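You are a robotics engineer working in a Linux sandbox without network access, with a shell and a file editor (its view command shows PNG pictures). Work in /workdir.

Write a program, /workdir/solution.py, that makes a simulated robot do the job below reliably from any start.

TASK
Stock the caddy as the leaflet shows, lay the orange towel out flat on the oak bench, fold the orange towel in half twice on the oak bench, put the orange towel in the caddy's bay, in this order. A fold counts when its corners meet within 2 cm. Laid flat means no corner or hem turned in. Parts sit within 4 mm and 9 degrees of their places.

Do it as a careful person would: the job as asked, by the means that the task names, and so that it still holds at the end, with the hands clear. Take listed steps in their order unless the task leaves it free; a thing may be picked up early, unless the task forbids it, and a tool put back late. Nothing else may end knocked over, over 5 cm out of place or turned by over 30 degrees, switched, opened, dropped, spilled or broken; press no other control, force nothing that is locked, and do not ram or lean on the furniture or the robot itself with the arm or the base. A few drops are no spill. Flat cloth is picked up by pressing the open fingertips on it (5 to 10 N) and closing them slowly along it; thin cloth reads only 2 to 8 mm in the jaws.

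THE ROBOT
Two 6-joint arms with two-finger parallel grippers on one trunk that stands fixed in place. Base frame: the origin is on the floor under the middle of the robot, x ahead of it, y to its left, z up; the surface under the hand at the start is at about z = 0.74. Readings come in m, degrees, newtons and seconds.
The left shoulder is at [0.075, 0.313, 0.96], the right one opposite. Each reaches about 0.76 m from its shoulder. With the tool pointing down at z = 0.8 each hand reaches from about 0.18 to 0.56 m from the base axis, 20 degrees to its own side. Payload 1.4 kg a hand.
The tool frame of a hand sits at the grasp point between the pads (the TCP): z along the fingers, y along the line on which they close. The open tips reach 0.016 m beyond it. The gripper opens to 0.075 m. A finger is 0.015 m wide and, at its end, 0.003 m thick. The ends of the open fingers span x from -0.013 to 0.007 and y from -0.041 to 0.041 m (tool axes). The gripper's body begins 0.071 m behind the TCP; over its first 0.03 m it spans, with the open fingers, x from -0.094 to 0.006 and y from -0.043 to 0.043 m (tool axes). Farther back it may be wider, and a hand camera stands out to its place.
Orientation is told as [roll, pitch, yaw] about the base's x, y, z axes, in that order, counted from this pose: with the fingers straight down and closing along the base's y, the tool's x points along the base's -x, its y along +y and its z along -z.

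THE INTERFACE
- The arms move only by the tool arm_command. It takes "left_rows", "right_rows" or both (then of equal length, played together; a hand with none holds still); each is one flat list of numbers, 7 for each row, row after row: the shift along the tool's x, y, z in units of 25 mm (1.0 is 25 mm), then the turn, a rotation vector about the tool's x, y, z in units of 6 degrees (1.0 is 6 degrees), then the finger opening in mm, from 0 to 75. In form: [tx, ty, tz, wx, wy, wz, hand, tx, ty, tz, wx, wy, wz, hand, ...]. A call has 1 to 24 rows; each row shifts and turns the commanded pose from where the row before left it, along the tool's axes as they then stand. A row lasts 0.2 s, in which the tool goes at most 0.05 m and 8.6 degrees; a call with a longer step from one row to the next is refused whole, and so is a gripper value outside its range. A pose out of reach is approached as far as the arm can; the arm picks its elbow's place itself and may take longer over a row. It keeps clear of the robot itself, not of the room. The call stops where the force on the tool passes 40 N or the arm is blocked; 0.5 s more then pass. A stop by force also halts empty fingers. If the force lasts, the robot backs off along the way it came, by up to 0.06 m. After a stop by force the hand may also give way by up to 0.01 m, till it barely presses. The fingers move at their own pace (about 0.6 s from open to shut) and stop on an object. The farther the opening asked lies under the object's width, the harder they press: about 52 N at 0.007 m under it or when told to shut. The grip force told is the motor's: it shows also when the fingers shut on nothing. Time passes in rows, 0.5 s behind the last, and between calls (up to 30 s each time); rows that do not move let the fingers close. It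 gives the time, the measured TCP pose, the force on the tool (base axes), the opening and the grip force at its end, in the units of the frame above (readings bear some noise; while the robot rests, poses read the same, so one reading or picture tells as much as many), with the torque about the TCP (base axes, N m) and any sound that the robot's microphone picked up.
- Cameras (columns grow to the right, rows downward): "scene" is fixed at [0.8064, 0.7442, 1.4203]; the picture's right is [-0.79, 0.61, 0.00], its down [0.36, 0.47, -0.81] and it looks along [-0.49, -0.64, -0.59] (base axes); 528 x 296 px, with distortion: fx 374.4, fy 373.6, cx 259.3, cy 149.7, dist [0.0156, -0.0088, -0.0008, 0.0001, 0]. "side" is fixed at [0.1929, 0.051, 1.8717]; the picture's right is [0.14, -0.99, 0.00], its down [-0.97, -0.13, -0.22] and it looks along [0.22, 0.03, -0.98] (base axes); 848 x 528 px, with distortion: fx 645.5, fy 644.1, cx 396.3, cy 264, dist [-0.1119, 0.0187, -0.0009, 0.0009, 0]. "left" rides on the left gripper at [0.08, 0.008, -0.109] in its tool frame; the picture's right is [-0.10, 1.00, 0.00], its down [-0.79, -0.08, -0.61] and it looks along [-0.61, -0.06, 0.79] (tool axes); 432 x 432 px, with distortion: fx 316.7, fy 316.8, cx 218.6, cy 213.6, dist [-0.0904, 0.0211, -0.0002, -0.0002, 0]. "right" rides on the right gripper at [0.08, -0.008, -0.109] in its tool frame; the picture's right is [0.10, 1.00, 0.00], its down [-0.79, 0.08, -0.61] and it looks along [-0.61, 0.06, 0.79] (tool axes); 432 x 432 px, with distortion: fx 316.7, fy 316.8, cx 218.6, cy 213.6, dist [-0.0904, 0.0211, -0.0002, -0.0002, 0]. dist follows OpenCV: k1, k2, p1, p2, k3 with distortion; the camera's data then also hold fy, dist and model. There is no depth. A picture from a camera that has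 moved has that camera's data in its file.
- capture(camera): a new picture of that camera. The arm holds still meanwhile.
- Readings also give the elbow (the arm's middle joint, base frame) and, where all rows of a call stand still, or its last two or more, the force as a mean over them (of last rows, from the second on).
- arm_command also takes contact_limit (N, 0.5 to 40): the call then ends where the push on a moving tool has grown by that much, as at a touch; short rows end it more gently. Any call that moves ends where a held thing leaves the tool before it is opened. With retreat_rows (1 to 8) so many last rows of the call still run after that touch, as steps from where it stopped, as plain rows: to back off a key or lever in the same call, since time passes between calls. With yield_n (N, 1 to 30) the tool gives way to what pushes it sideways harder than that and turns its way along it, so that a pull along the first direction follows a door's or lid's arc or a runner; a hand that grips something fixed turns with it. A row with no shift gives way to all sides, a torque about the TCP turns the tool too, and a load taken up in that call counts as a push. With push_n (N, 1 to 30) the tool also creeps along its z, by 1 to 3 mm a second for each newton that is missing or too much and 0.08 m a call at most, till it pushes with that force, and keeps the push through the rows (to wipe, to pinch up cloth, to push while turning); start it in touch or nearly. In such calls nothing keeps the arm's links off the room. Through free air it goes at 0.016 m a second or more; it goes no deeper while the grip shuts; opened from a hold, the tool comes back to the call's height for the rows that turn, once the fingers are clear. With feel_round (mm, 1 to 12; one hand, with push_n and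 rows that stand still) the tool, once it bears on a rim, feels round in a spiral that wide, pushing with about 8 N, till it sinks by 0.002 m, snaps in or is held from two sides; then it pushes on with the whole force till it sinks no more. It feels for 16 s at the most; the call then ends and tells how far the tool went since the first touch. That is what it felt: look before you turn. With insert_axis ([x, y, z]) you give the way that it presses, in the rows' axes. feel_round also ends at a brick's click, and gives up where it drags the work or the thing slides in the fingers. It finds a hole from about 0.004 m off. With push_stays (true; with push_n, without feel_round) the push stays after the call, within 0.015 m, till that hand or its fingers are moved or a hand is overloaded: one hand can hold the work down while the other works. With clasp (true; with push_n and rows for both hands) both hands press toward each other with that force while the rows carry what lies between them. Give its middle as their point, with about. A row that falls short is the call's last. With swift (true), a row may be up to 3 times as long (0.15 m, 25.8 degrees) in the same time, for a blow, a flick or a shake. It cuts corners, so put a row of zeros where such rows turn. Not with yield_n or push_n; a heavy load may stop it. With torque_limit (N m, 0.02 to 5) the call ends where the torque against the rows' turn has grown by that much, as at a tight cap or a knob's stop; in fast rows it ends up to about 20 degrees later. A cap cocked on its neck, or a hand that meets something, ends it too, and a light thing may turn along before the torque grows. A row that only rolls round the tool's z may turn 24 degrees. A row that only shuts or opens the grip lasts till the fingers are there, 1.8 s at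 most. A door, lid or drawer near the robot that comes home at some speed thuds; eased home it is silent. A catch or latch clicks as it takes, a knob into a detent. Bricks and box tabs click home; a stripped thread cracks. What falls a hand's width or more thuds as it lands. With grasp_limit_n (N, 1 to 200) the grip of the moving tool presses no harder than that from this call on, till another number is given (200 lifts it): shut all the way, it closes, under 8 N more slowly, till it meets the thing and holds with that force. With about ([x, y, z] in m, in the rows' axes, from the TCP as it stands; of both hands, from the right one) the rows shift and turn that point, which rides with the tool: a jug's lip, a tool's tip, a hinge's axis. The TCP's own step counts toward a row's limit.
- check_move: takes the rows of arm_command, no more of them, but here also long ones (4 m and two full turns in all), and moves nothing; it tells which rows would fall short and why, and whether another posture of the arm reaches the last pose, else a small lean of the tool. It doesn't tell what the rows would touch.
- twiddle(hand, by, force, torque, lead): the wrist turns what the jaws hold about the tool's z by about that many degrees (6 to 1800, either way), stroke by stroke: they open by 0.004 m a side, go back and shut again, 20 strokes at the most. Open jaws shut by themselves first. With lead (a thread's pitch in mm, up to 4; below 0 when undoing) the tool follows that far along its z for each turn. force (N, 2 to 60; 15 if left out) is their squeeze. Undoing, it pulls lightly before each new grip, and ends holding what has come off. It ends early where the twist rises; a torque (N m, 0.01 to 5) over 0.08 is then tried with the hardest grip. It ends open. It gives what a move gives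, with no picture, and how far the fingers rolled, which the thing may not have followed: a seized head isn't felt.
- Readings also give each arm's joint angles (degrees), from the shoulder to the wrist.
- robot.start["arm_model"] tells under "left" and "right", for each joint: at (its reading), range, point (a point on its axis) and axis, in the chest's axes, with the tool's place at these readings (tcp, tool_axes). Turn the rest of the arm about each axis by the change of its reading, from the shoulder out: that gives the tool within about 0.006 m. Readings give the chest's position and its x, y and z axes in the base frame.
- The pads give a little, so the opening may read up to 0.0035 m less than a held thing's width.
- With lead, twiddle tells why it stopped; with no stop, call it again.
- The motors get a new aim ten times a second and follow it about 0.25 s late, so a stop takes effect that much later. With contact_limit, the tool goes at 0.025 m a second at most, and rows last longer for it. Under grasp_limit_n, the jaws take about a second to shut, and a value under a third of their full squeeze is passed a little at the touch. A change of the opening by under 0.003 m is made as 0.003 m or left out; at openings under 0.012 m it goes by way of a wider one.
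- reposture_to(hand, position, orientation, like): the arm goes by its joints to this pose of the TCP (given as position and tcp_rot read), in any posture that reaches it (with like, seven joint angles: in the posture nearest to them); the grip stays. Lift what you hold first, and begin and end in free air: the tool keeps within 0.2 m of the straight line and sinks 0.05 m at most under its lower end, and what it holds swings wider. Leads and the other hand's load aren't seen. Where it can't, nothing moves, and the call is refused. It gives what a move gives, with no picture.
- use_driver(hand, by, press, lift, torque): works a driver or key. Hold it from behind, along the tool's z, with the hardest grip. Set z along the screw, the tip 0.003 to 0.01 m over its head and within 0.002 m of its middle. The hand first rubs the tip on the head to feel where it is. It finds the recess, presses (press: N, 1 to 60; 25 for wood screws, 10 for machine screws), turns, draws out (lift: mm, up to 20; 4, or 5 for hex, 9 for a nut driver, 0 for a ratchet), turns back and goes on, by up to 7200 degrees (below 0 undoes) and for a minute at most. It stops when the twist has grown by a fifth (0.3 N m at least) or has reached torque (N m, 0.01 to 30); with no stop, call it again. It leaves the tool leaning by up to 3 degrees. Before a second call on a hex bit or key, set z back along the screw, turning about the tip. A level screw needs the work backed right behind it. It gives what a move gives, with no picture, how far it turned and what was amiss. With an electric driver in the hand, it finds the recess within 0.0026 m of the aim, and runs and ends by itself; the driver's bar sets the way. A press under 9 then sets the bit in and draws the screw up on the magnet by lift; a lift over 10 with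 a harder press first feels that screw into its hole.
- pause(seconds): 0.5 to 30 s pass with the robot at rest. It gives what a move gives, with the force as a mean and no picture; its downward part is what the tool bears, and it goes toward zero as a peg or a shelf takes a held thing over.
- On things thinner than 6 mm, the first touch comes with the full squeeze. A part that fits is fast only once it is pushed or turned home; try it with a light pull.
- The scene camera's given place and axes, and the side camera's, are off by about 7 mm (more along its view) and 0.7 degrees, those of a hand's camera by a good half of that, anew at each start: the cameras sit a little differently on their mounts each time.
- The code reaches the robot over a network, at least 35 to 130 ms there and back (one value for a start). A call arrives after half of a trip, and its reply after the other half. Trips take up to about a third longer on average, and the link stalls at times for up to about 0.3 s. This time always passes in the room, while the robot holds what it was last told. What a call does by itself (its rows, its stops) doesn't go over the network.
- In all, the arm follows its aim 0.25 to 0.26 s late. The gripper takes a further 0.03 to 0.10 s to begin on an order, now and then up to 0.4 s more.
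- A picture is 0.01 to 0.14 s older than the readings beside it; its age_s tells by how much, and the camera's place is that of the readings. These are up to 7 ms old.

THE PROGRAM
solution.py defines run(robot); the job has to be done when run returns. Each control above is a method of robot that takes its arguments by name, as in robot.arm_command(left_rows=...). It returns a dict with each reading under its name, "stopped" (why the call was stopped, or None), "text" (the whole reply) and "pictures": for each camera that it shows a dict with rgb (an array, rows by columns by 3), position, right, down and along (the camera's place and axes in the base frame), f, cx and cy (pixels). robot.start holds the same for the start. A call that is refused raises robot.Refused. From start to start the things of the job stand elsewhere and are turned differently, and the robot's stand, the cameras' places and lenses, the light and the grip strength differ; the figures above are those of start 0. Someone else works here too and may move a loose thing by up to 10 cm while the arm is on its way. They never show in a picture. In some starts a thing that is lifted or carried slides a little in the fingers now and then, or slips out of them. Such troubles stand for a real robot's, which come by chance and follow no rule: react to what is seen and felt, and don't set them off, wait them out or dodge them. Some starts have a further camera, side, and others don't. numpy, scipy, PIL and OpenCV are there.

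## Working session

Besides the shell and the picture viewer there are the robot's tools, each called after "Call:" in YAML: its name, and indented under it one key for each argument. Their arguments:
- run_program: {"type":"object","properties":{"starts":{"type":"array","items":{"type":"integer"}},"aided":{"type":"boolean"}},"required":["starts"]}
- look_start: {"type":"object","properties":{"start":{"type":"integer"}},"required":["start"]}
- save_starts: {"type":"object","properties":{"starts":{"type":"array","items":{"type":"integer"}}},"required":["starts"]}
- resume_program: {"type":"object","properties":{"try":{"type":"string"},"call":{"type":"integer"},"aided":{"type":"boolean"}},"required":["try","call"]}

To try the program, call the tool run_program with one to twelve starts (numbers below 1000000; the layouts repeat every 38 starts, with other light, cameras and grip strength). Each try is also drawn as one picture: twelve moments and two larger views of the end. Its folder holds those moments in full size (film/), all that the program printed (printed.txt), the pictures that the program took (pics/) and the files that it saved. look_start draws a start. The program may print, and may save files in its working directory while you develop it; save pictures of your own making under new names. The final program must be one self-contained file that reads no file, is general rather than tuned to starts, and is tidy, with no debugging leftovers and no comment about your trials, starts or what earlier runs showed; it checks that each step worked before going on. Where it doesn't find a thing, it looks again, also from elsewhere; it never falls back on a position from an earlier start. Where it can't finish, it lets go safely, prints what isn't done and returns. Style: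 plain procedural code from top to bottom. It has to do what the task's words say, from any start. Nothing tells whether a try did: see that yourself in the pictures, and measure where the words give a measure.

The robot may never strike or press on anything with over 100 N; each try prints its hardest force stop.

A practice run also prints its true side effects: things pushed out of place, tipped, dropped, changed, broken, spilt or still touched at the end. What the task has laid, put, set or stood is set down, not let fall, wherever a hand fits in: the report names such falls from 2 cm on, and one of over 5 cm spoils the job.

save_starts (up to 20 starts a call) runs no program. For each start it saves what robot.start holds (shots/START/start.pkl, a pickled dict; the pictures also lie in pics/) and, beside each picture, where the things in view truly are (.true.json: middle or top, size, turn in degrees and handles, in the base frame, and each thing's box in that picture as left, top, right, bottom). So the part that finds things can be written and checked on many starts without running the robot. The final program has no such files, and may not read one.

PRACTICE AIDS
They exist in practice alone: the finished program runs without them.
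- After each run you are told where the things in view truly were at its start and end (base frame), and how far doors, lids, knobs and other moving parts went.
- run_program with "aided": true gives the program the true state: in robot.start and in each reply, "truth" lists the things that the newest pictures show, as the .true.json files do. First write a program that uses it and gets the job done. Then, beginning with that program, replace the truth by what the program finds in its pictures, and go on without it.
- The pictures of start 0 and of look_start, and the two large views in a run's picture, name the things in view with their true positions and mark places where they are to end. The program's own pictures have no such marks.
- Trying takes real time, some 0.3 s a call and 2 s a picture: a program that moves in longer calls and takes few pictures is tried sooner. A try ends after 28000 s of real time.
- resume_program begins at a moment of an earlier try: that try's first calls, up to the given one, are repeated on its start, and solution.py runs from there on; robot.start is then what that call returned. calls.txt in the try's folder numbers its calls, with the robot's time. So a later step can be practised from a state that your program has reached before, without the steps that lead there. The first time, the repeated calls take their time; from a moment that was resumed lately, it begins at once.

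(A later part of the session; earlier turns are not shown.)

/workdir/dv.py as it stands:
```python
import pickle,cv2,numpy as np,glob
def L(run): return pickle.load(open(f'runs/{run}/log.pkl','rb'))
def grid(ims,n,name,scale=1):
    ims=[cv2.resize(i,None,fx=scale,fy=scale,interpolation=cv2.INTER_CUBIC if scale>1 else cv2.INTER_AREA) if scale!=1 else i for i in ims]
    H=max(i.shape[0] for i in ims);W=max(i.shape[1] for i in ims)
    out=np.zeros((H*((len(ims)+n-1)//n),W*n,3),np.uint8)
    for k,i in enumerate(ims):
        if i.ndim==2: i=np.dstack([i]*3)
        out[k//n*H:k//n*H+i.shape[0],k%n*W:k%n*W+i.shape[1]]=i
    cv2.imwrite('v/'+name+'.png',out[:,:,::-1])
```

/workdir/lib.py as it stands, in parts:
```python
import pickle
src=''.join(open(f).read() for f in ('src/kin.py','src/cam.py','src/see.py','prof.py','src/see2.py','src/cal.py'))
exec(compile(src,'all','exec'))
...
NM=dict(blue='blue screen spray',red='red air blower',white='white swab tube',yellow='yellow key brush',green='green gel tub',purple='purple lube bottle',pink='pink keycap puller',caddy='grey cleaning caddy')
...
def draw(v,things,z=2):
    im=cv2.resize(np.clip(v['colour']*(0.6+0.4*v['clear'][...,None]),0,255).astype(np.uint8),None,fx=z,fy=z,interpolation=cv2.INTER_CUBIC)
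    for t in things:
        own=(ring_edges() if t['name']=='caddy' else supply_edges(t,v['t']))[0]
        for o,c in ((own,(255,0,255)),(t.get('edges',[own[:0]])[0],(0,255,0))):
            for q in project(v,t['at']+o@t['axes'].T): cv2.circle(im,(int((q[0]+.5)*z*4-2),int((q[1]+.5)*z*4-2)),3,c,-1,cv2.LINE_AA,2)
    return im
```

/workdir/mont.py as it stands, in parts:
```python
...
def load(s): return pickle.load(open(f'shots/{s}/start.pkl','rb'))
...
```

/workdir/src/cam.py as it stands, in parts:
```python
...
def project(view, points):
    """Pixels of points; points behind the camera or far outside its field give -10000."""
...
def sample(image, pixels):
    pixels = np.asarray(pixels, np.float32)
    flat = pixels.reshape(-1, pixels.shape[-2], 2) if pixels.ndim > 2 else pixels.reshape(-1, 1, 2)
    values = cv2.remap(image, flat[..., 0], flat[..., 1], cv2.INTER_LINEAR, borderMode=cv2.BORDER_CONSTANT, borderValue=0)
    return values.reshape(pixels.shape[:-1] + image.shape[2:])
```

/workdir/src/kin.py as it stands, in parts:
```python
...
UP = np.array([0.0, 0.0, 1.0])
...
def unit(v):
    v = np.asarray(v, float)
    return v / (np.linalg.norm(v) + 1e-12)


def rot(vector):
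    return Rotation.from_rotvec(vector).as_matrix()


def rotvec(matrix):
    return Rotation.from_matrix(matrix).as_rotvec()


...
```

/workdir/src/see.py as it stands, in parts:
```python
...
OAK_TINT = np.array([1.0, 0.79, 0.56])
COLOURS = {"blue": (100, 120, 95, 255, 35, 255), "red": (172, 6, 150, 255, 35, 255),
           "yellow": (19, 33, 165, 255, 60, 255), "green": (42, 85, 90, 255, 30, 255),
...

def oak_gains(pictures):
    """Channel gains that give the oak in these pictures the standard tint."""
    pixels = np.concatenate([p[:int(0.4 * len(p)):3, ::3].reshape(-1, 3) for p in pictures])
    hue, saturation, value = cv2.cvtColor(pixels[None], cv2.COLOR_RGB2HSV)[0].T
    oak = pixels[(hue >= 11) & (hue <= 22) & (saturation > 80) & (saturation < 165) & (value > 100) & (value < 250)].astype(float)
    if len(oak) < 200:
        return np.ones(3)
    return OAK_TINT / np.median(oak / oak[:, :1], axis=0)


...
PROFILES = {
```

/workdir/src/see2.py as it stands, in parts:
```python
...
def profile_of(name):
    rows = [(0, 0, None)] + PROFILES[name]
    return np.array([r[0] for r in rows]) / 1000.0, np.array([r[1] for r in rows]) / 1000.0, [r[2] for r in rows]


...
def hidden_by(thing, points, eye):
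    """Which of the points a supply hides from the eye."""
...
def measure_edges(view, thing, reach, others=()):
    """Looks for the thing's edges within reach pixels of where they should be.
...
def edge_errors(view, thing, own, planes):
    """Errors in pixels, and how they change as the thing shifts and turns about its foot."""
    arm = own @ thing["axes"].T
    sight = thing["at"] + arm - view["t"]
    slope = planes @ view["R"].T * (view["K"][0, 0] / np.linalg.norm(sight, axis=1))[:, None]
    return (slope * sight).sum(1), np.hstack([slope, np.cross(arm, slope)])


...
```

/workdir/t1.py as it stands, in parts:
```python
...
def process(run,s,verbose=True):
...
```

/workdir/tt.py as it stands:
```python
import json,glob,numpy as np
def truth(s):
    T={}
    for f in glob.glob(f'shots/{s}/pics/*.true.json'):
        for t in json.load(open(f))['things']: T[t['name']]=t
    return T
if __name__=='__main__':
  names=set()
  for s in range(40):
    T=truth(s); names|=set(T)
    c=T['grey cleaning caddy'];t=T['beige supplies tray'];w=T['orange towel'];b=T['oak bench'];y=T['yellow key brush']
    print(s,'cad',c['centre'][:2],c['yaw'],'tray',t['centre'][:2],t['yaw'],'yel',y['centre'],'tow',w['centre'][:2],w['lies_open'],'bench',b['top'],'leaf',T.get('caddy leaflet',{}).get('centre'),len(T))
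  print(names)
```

View /workdir/v/a.png

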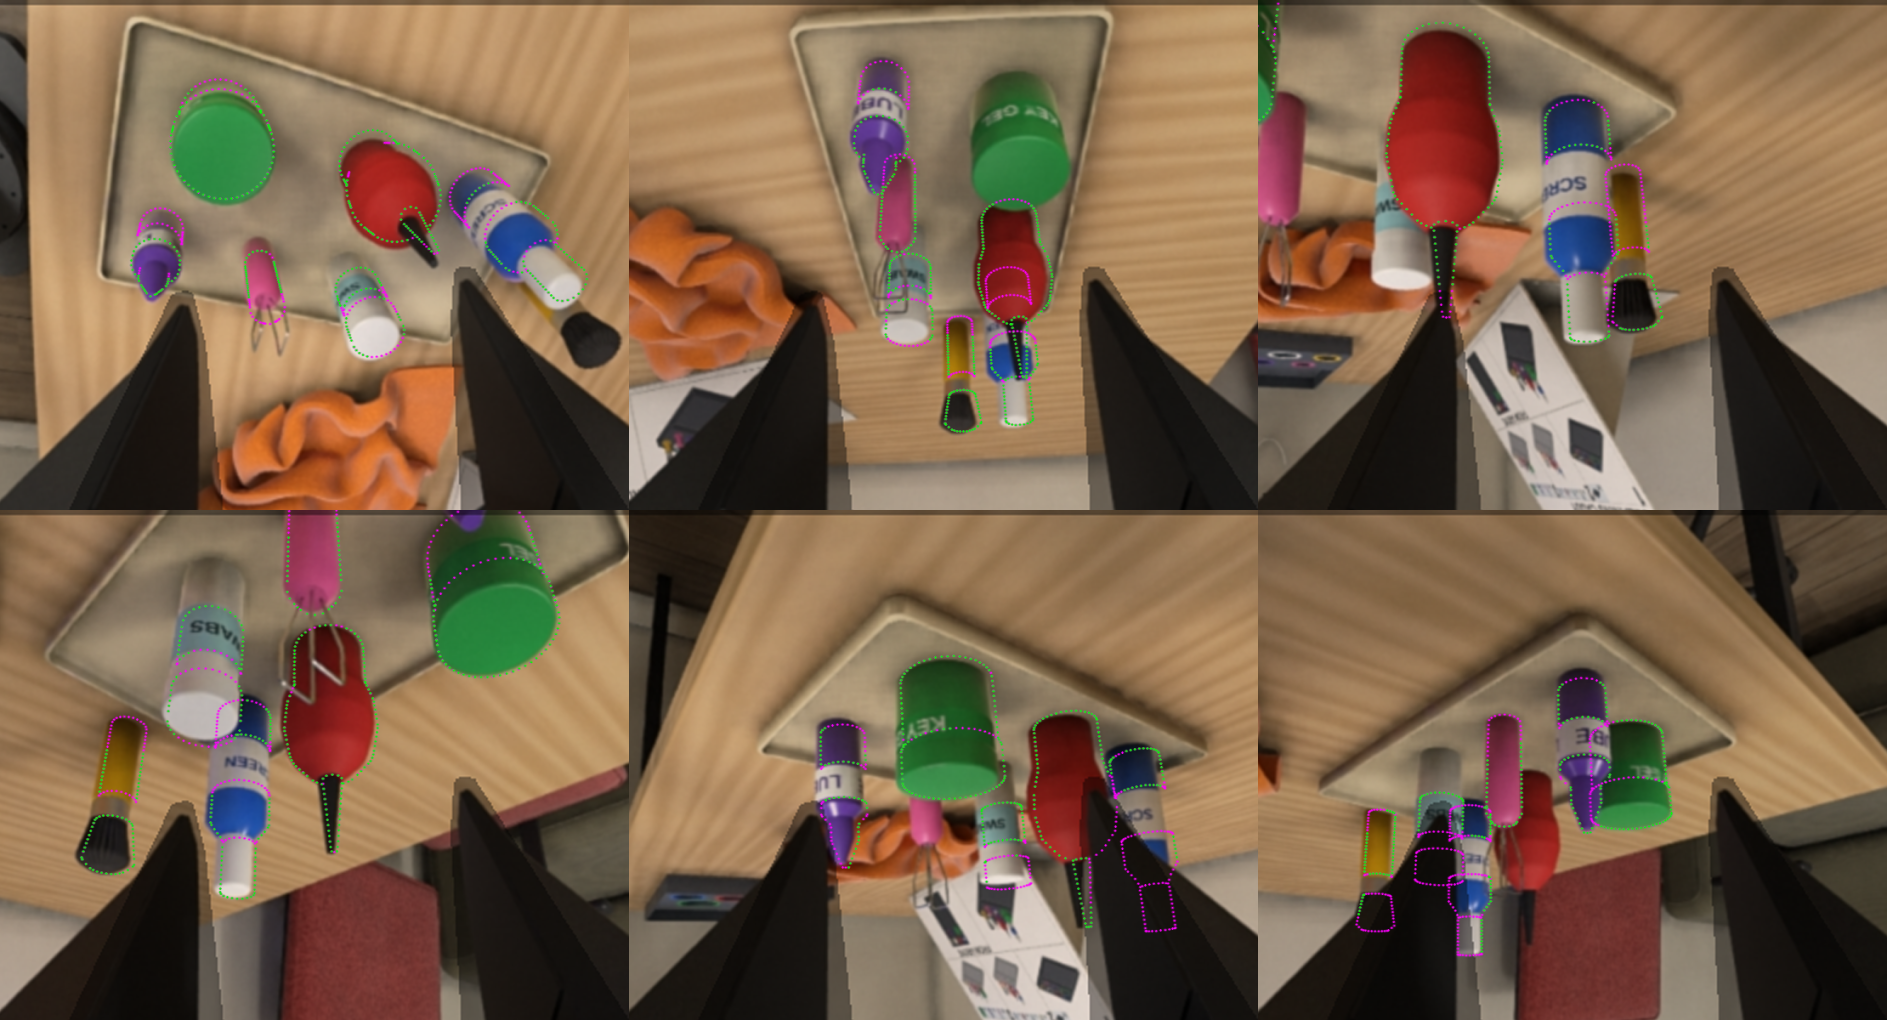

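```bash
cd /workdir && cat > t2.py <<'E'
from t1 import *
import lib
def prep(run,s):
    V,W=process(run,s,False); T=truth(s)
    for n in W: W[n]['true']=np.array(T[NM[n]]['centre'][:2])
    sh=np.mean([W[n]['true']-W[n]['at'][:2] for n in W if n!='caddy'],0)
    V=[v for v in V if v['hand']=='left']
    W.pop('caddy',None)
    for v in V:
        v['t']=v['t']+np.r_[sh,0]; v['t0'],v['R0']=v['t'].copy(),v['R'].copy(); v['W']=W; v.pop('found'); v['masks']={}
    for n in W: W[n]['at'][:2]=W[n]['true']
    return V
if __name__=='__main__':
    V=prep('009_start10',10)+prep('009_start4',4)
    for s in (1,2,6,8,12): V+=[v for v in prep(f'007_start{s}',s)[:7]]
    for v in V:
        for k in ('colour','hsv','masks'): v[k+'_']=None
    pickle.dump(V,open('/tmp/V.pkl','wb')); print(len(V))
E
python t2.py | grep -v false; cat > t3.py <<'E'
from lib import *
V=pickle.load(open('/tmp/V.pkl','rb'))
P={n:[list(r) for r in PROFILES[n]] for n in PROFILES}
P['blue']=[[0,16.5,'blue'],[26,16.5,'blue'],[26,18,None],[66,18,None],[83,18,'blue'],[92,11,'blue'],[97,10,'blue'],[128,10,'white'],[128,0,'white']]
P['purple']=[[0,12,'purple'],[24,12,'purple'],[24,13.5,None],[46,13.5,None],[51,13.5,'purple'],[57,8,'purple'],[68,8,'purple'],[84,2,'purple'],[84,0,'purple']]
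P['green']=[[0,23,'green'],[18,23,'green'],[18,24.5,'green'],[40,24.5,'green'],[40,26,'green'],[56,26,'green'],[56,0,'green']]
P['yellow']=[[0,11,'yellow'],[58,12,'yellow'],[78,12,None],[104,16,'black'],[108,12,'black'],[108,0,'black']]
P['pink']=[[0,10,'pink'],[58,10.5,'pink'],[66,7,'pink'],[66,0,'pink']]
P0={n:np.array([r[:2] for r in P[n]],float) for n in P}
off={};N=0
for n in P: off[n]=N; N+=2*len(P[n])
things=list({id(t):t for v in V for t in v['W'].values()}.values()); tc={id(t):N+2*k for k,t in enumerate(things)}; N+=2*len(things)
for it,reach in enumerate((7,7,6,5,4,4,3,3,2.5,2.5)):
    PROFILES.update({n:[tuple(r) for r in P[n]] for n in P})
    M=N+6*len(V); H=np.zeros((M,M)); g=np.zeros(M); E={n:[] for n in P}
    for k,v in enumerate(V):
        vc=N+6*k+np.arange(6); sg=np.array([.002]*3+[.008]*3)
        H[vc,vc]+=1/sg**2; g[vc]+=np.r_[v['t']-v['t0'],rotvec(v['R']@v['R0'].T)]/sg**2
        for n,t in v['W'].items():
            own,pl,sh=measure_edges(v,t,reach,list(v['W'].values()))
            if len(own)<6: continue
            e,sl=edge_errors(v,t,own,pl); w=np.sqrt(1/(1+(e/(0.25*reach))**2))*0.6; E[n]+=list(e)
            nodes=np.array([r[:2] for r in P[n]])/1000; q=np.c_[own[:,2],np.hypot(own[:,0],own[:,1])]
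            a,b=nodes[:-1],nodes[1:]; u=np.clip(((q[:,None]-a)*(b-a)).sum(2)/((b-a)**2).sum(1),0,1)
            j=np.linalg.norm(a+u[...,None]*(b-a)-q[:,None],axis=2).argmin(1); u=u[np.arange(len(j)),j]
            J=np.zeros((len(e),2*len(nodes))); dz=sl[:,2]/1000; dr=(sl[:,:2]*own[:,:2]).sum(1)/q[:,1]/1000; i=np.arange(len(e))
            J[i,2*j]+=dz*(1-u);J[i,2*j+2]+=dz*u;J[i,2*j+1]+=dr*(1-u);J[i,2*j+3]+=dr*u
            J=np.hstack([J,sl[:,:2],-sl[:,:3],-(sl[:,3:]+np.cross(t['at']-v['t'],sl[:,:3]))])*w[:,None]
            c=np.r_[off[n]+np.arange(2*len(nodes)),tc[id(t)]+np.arange(2),vc]
            H[np.ix_(c,c)]+=J.T@J; g[c]+=J.T@(w*e)
    for t in things:
        c=tc[id(t)]+np.arange(2); H[c,c]+=1/.0003**2; g[c]+=(t['at'][:2]-t['true'])/.0003**2
    for n in P:
        cur=np.array([r[:2] for r in P[n]],float); sg=np.ones_like(cur)*[1.5,0.7]; sg[-1,1]=1e-3
        if n!='pink': sg[-1,0]=0.02
        if n not in('blue','purple','green'): sg[0,0]=0.02
        c=off[n]+np.arange(cur.size); H[c,c]+=1/sg.ravel()**2; g[c]+=((cur-P0[n])/sg**2).ravel()
        for k in range(len(cur)-1):
            if P0[n][k,0]==P0[n][k+1,0]:
                c=off[n]+np.array([2*k,2*k+2]); H[np.ix_(c,c)]+=1e6*np.array([[1,-1],[-1,1]])
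    x=-np.linalg.solve(H,g)
    for n in P:
        for k,r in enumerate(P[n]):
            r[0]=round(r[0]+x[off[n]+2*k],2); r[1]=round(r[1]+x[off[n]+2*k+1],2)
            if k and P0[n][k,0]==P0[n][k-1,0]: r[0]=P[n][k-1][0]
    for t in things: t['at'][:2]+=x[tc[id(t)]:][:2]
    for k,v in enumerate(V): d=x[N+6*k:][:6]; v['t']=v['t']+d[:3]; v['R']=rot(d[3:])@v['R']
    print(reach,{n:(len(E[n]),round(float(np.median(np.abs(E[n]))),2)) for n in E})
for n in P: print(n,[(round(float(r[0]),1),round(float(r[1]),1),r[2]) for r in P[n]])
PROFILES.update({n:[tuple(r) for r in P[n]] for n in P})
# colour statistics
C={}
for v in V:
    for n,t in v['W'].items():
        z,r,col=profile_of(n); eye=v['t']-t['at']; a=math.atan2(eye[1],eye[0])+np.linspace(-1.1,1.1,7)
        for b in range(1,len(z)-1):
            if math.hypot(z[b+1]-z[b],r[b+1]-r[b])<0.006: continue
            for u in (.25,.5,.75):
                p=t['at']+np.c_[np.cos(a),np.sin(a),0*a]*(r[b]+u*(r[b+1]-r[b]))+UP*(z[b]+u*(z[b+1]-z[b])); px=project(v,p)
                ok=sample(v['clear'],px)>.99
                for o in v['W'].values(): ok&=~hidden_by(o,p,v['t'])
                C.setdefault((n,b,col[b+1]),[]).append(sample(v['hsv'],px)[ok])
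for k,c in C.items():
    c=np.concatenate(c)
    if len(c)<20: continue
    if k[0] in('red',): c[:,0]=(c[:,0]+90)%180-90
    print(k,len(c),np.percentile(c,[5,20,50,80,95],axis=0).T.round().astype(int).tolist())
ims=[]
for i in (1,3,5,8,10,12):
    v=V[i]; ts=[dict(t,edges=measure_edges(v,t,2.5,list(v['W'].values()))[:2]) for t in v['W'].values()]; ims.append(draw(v,ts)[:520,60:800])
grid(ims,3,'a',.85)
E
python t3.py
```

```text
61
7 {'yellow': (3263, 1.9), 'white': (3454, 2.11), 'red': (5514, 1.42), 'blue': (3673, 1.65), 'pink': (1900, 2.2), 'purple': (2102, 2.1), 'green': (4384, 2.16)}
7 {'yellow': (3239, 0.65), 'white': (3504, 0.65), 'red': (5568, 0.3), 'blue': (3685, 0.4), 'pink': (1926, 0.81), 'purple': (2033, 0.92), 'green': (4173, 0.58)}
6 {'yellow': (3240, 0.49), 'white': (3429, 0.42), 'red': (5476, 0.21), 'blue': (3690, 0.27), 'pink': (1903, 0.66), 'purple': (1910, 0.48), 'green': (4469, 0.44)}
5 {'yellow': (3200, 0.44), 'white': (3463, 0.37), 'red': (5481, 0.2), 'blue': (3649, 0.26), 'pink': (1898, 0.64), 'purple': (1843, 0.36), 'green': (4355, 0.42)}
4 {'yellow': (3137, 0.41), 'white': (3482, 0.32), 'red': (5479, 0.2), 'blue': (3589, 0.24), 'pink': (1850, 0.59), 'purple': (1735, 0.3), 'green': (4261, 0.4)}
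4 {'yellow': (3094, 0.38), 'white': (3490, 0.31), 'red': (5465, 0.2), 'blue': (3572, 0.24), 'pink': (1842, 0.58), 'purple': (1879, 0.3), 'green': (4271, 0.39)}
3 {'yellow': (3013, 0.36), 'white': (3400, 0.3), 'red': (5452, 0.2), 'blue': (3496, 0.23), 'pink': (1765, 0.53), 'purple': (1819, 0.28), 'green': (4149, 0.37)}
3 {'yellow': (2987, 0.34), 'white': (3305, 0.3), 'red': (5452, 0.2), 'blue': (3495, 0.24), 'pink': (1840, 0.49), 'purple': (1842, 0.29), 'green': (3774, 0.32)}
2.5 {'yellow': (2915, 0.32), 'white': (3244, 0.29), 'red': (5474, 0.19), 'blue': (3435, 0.23), 'pink': (1777, 0.44), 'purple': (1830, 0.27), 'green': (3428, 0.3)}/workdir/t3.py:24: RuntimeWarning: invalid value encountered in divide
  a,b=nodes[:-1],nodes[1:]; u=np.clip(((q[:,None]-a)*(b-a)).sum(2)/((b-a)**2).sum(1),0,1)
numpy/linalg/_linalg.py:2431: RuntimeWarning: invalid value encountered in det
  r = _umath_linalg.det(a, signature=signature)
Traceback (most recent call last):
  File "/workdir/t3.py", line 18, in <module>
    H[vc,vc]+=1/sg**2; g[vc]+=np.r_[v['t']-v['t0'],rotvec(v['R']@v['R0'].T)]/sg**2
                                                   ~~~~~~^^^^^^^^^^^^^^^^^^
  File "all", line 31, in rotvec
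  File "scipy/spatial/transform/_rotation.pyx", line 1159, in scipy.spatial.transform._rotation.Rotation.from_matrix
numpy.linalg.LinAlgError: SVD did not converge
```

```bash
cd /workdir && sed -i 's/(7,7,6,5,4,4,3,3,2.5,2.5)/(7,7,6,5,4,4,3)/; s/((b-a)\*\*2).sum(1),0,1)/(((b-a)**2).sum(1)+1e-12),0,1)/' t3.py && python t3.py | tail -n +8
```

```text
yellow [(0.0, 9.0, 'yellow'), (62.8, 12.0, 'yellow'), (77.0, 11.5, None), (102.2, 16.2, 'black'), (108.0, 10.2, 'black'), (108.0, -0.0, 'black')]
white [(0.0, 15.0, None), (33.7, 14.3, None), (62.2, 15.1, 'teal'), (62.0, 15.0, None), (62.0, 14.9, None), (86.0, 15.8, 'white'), (86.0, -0.0, 'white')]
red [(0.0, 19.0, 'red'), (27.0, 20.7, 'red'), (40.9, 24.4, 'red'), (56.5, 24.9, 'red'), (73.0, 20.5, 'red'), (82.6, 13.0, 'red'), (89.3, 5.5, 'red'), (128.0, 1.9, 'black'), (128.0, 0.0, 'black')]
blue [(-1.0, 12.4, 'blue'), (25.9, 16.8, 'blue'), (25.9, 18.0, None), (70.6, 17.7, None), (83.9, 17.6, 'blue'), (93.6, 11.5, 'blue'), (96.7, 10.3, 'blue'), (128.0, 10.1, 'white'), (128.0, 0.0, 'white')]
pink [(0.0, 7.0, 'pink'), (57.0, 10.4, 'pink'), (65.1, 6.9, 'pink'), (65.1, -0.0, 'pink')]
purple [(-0.0, 10.4, 'purple'), (23.9, 12.4, 'purple'), (23.9, 13.5, None), (49.7, 13.4, None), (51.6, 13.5, 'purple'), (58.4, 9.6, 'purple'), (68.6, 8.1, 'purple'), (84.0, 3.3, 'purple'), (84.0, -0.0, 'purple')]
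green [(-2.6, 18.8, 'green'), (19.1, 23.4, 'green'), (19.1, 23.7, 'green'), (39.1, 25.8, 'green'), (39.1, 25.8, 'green'), (56.0, 25.8, 'green'), (56.0, 0.0, 'green')]
('yellow', 1, 'yellow') 899 [[18, 19, 19, 20, 21], [178, 211, 233, 241, 245], [92, 118, 150, 177, 197]]
('yellow', 2, None) 789 [[13, 15, 16, 17, 18], [81, 96, 120, 134, 150], [100, 112, 124, 138, 157]]
('yellow', 3, 'black') 714 [[9, 12, 14, 15, 17], [46, 71, 98, 127, 153], [19, 25, 32, 55, 89]]
('yellow', 4, 'black') 681 [[6, 9, 11, 13, 15], [30, 40, 53, 66, 107], [31, 38, 44, 52, 61]]
('yellow', 5, 'black') 641 [[7, 9, 11, 13, 16], [30, 38, 46, 56, 68], [41, 44, 50, 60, 84]]
('white', 1, None) 964 [[13, 15, 16, 18, 19], [48, 60, 70, 79, 92], [99, 119, 142, 170, 195]]
('white', 2, 'teal') 1042 [[38, 68, 82, 87, 96], [19, 27, 38, 47, 52], [80, 99, 122, 144, 164]]
('white', 5, 'white') 1028 [[7, 11, 15, 17, 19], [32, 37, 45, 55, 67], [126, 151, 169, 191, 210]]
('white', 6, 'white') 1018 [[5, 9, 12, 14, 102], [5, 11, 15, 18, 21], [190, 201, 221, 238, 255]]
('red', 1, 'red') 940 [[2, 2, 3, 5, 6], [154, 179, 198, 213, 221], [59, 73, 91, 112, 130]]
('red', 2, 'red') 909 [[1, 2, 2, 5, 7], [136, 161, 205, 215, 223], [81, 92, 111, 132, 151]]
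('red', 3, 'red') 1004 [[1, 1, 2, 3, 6], [155, 188, 209, 215, 221], [89, 103, 128, 149, 164]]
('red', 4, 'red') 1015 [[1, 1, 1, 2, 2], [199, 205, 209, 214, 218], [103, 122, 147, 170, 183]]
('red', 5, 'red') 1019 [[1, 1, 1, 1, 2], [183, 194, 202, 207, 211], [132, 150, 172, 188, 200]]
('red', 6, 'red') 1015 [[1, 1, 1, 1, 2], [178, 190, 198, 205, 210], [132, 149, 168, 184, 195]]
('red', 7, 'black') 985 [[-1, 7, 12, 15, 17], [40, 64, 95, 123, 148], [26, 29, 36, 55, 73]]
('blue', 1, 'blue') 795 [[111, 113, 119, 131, 161], [27, 42, 77, 134, 164], [51, 64, 78, 94, 116]]
('blue', 3, None) 925 [[6, 10, 14, 64, 159], [17, 23, 34, 48, 69], [118, 135, 155, 174, 191]]
('blue', 4, 'blue') 942 [[109, 110, 111, 113, 116], [117, 146, 183, 197, 203], [98, 116, 132, 146, 158]]
('blue', 5, 'blue') 891 [[109, 109, 110, 111, 112], [166, 184, 196, 201, 205], [113, 138, 154, 167, 180]]
('blue', 7, 'white') 814 [[6, 10, 14, 16, 20], [23, 27, 36, 50, 68], [137, 158, 179, 197, 210]]
('blue', 8, 'white') 754 [[5, 10, 13, 15, 135], [4, 13, 18, 22, 29], [190, 205, 221, 236, 253]]
('pink', 1, 'pink') 920 [[128, 170, 172, 175, 177], [112, 128, 147, 158, 163], [110, 131, 153, 180, 201]]
('pink', 2, 'pink') 987 [[168, 169, 169, 170, 172], [143, 149, 157, 161, 164], [150, 163, 185, 204, 224]]
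('pink', 3, 'pink') 987 [[167, 168, 169, 169, 170], [125, 137, 147, 155, 160], [147, 162, 184, 205, 225]]
('purple', 1, 'purple') 751 [[3, 7, 91, 155, 175], [42, 51, 63, 86, 112], [50, 66, 103, 135, 164]]
('purple', 3, None) 856 [[4, 9, 19, 151, 171], [26, 34, 45, 58, 75], [91, 112, 134, 156, 179]]
('purple', 5, 'purple') 855 [[132, 133, 135, 136, 139], [118, 139, 151, 158, 164], [94, 109, 129, 146, 167]]
('purple', 6, 'purple') 856 [[133, 134, 135, 138, 143], [108, 138, 149, 155, 160], [75, 89, 107, 128, 148]]
('purple', 7, 'purple') 863 [[134, 135, 136, 139, 144], [116, 133, 145, 152, 156], [82, 93, 111, 129, 148]]
('green', 1, 'green') 587 [[30, 34, 42, 51, 57], [87, 97, 110, 140, 155], [49, 62, 81, 107, 127]]
('green', 3, 'green') 831 [[39, 43, 50, 58, 63], [78, 95, 118, 149, 170], [63, 75, 96, 120, 143]]
('green', 5, 'green') 914 [[43, 48, 55, 61, 63], [93, 108, 133, 154, 171], [69, 81, 101, 125, 148]]
('green', 6, 'green') 910 [[64, 65, 66, 66, 68], [134, 151, 163, 171, 178], [123, 129, 143, 163, 181]]
```

```bash
cd /workdir && python - <<'E'
s=open('src/see.py').read()
a=s.index('COLOURS = {'); b=s.index('def oak_gains')
s=s[:a]+'''COLOURS = {"blue": (100, 121, 90, 255, 35, 255), "red": (178.5, 7, 135, 255, 35, 255),
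           "yellow": (17, 33, 170, 255, 60, 255), "green": (40, 85, 90, 255, 30, 255),
           "purple": (123, 152, 75, 255, 30, 255), "pink": (156, 178.5, 85, 255, 55, 255),
           "teal": (50, 104, 14, 88, 55, 255), "white": (0, 180, 0, 54, 125, 255),
           "black": (0, 180, 0, 255, 0, 66), "orange": (7, 15, 168, 255, 45, 255),
           "oak": (12, 21, 88, 160, 70, 255)}


'''+s[b:]
open('src/see.py','w').write(s)
s=open('t3.py').read()
a=s.index("P['blue']="); b=s.index("P0={")
s=s[:a]+'''P['blue']=[[0,16,'blue'],[26,17,'blue'],[26,18,None],[70.6,18,None],[84,17.8,'blue'],[93.5,11.5,'blue'],[96.7,10.3,'blue'],[128,10,'white'],[128,0,'white']]
P['purple']=[[0,12,'purple'],[24,12.4,'purple'],[24,13.5,None],[49,13.5,None],[52,13.5,'purple'],[58.4,9.6,'purple'],[68.6,8,'purple'],[84,3.3,'purple'],[84,0,'purple']]
P['green']=[[0,22,'green'],[19,23.5,'green'],[39,24.5,'green'],[39,26,'green'],[56,26,'green'],[56,0,'green']]
P['yellow']=[[0,9,'yellow'],[5,11,'yellow'],[30,11,'yellow'],[62,12,'yellow'],[77,12,None],[102,16,'black'],[108,10,'black'],[108,0,'black']]
P['pink']=[[0,7.5,'pink'],[5,9,'pink'],[30,9.5,'pink'],[57,10.5,'pink'],[65,7,'pink'],[65,0,'pink']]
P['white']=[[0,15,None],[33,15,None],[60,15,'teal'],[68,15,None],[68,16,None],[86,16,'white'],[86,0,'white']]
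P['red']=[[0,19,'red'],[27,20.7,'red'],[41,24.4,'red'],[56.5,24.9,'red'],[73,20.5,'red'],[82.6,13,'red'],[89.3,5.5,'red'],[128,1.9,'black'],[128,0,'black']]
'''+s[b:]
s=s.replace("    print(k,len(c),","    if 0: print(k,len(c),")
s=s[:s.index('ims=[]')]+'''ims=[]
for n in P:
  best=sorted(V,key=lambda v:-len(measure_edges(v,v['W'][n],2.5,list(v['W'].values()))[0])/np.linalg.norm(v['t']-v['W'][n]['at'])**2*np.linalg.norm(unit(v['t']-v['W'][n]['at'])[:2]) if n in v['W'] else 0)
  for v in best[:2]:
    t=v['W'][n]; u=project(v,t['at']+UP*HEIGHTS[n]*.45).astype(int); im=draw(v,[dict(t,edges=measure_edges(v,t,2.5,list(v['W'].values()))[:2])],3)
    im=np.pad(im,((300,300),(300,300),(0,0))); ims.append(im[u[1]*3+50:u[1]*3+550,u[0]*3+180:u[0]*3+420][::-1])
grid(ims[::2]+ims[1::2],7,'a')
'''
open('t3.py','w').write(s)
E
python t3.py | tail -n +7
```

```text
3 {'yellow': (3528, 0.21), 'white': (3382, 0.26), 'red': (5451, 0.19), 'blue': (3551, 0.22), 'pink': (2372, 0.23), 'purple': (1755, 0.26), 'green': (3916, 0.33)}
yellow [(-0.0, 10.0, 'yellow'), (4.8, 11.2, 'yellow'), (30.1, 11.8, 'yellow'), (62.9, 11.9, 'yellow'), (77.0, 11.5, None), (102.2, 16.2, 'black'), (108.0, 9.7, 'black'), (108.0, -0.0, 'black')]
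white [(0.0, 15.0, None), (34.1, 14.7, None), (62.5, 15.1, 'teal'), (62.7, 15.0, None), (62.7, 15.2, None), (86.0, 15.9, 'white'), (86.0, -0.0, 'white')]
red [(0.0, 19.1, 'red'), (26.9, 20.7, 'red'), (40.9, 24.4, 'red'), (56.8, 24.9, 'red'), (73.5, 20.4, 'red'), (82.7, 13.0, 'red'), (89.6, 5.5, 'red'), (128.0, 2.0, 'black'), (128.0, -0.0, 'black')]
blue [(-0.7, 12.2, 'blue'), (26.0, 17.1, 'blue'), (26.0, 18.0, None), (70.8, 17.8, None), (84.1, 17.6, 'blue'), (93.8, 11.6, 'blue'), (96.9, 10.4, 'blue'), (128.0, 10.2, 'white'), (128.0, -0.0, 'white')]
pink [(-0.0, 6.1, 'pink'), (7.9, 8.2, 'pink'), (28.7, 10.2, 'pink'), (59.4, 10.5, 'pink'), (65.7, 7.0, 'pink'), (65.7, -0.0, 'pink')]
purple [(-0.1, 10.3, 'purple'), (24.0, 12.6, 'purple'), (24.0, 13.5, None), (49.9, 13.5, None), (52.3, 13.4, 'purple'), (58.6, 10.1, 'purple'), (69.0, 7.9, 'purple'), (84.0, 3.4, 'purple'), (84.0, 0.0, 'purple')]
green [(-2.8, 18.6, 'green'), (21.5, 24.2, 'green'), (39.1, 25.4, 'green'), (39.1, 25.8, 'green'), (56.0, 25.8, 'green'), (56.0, -0.0, 'green')]
```

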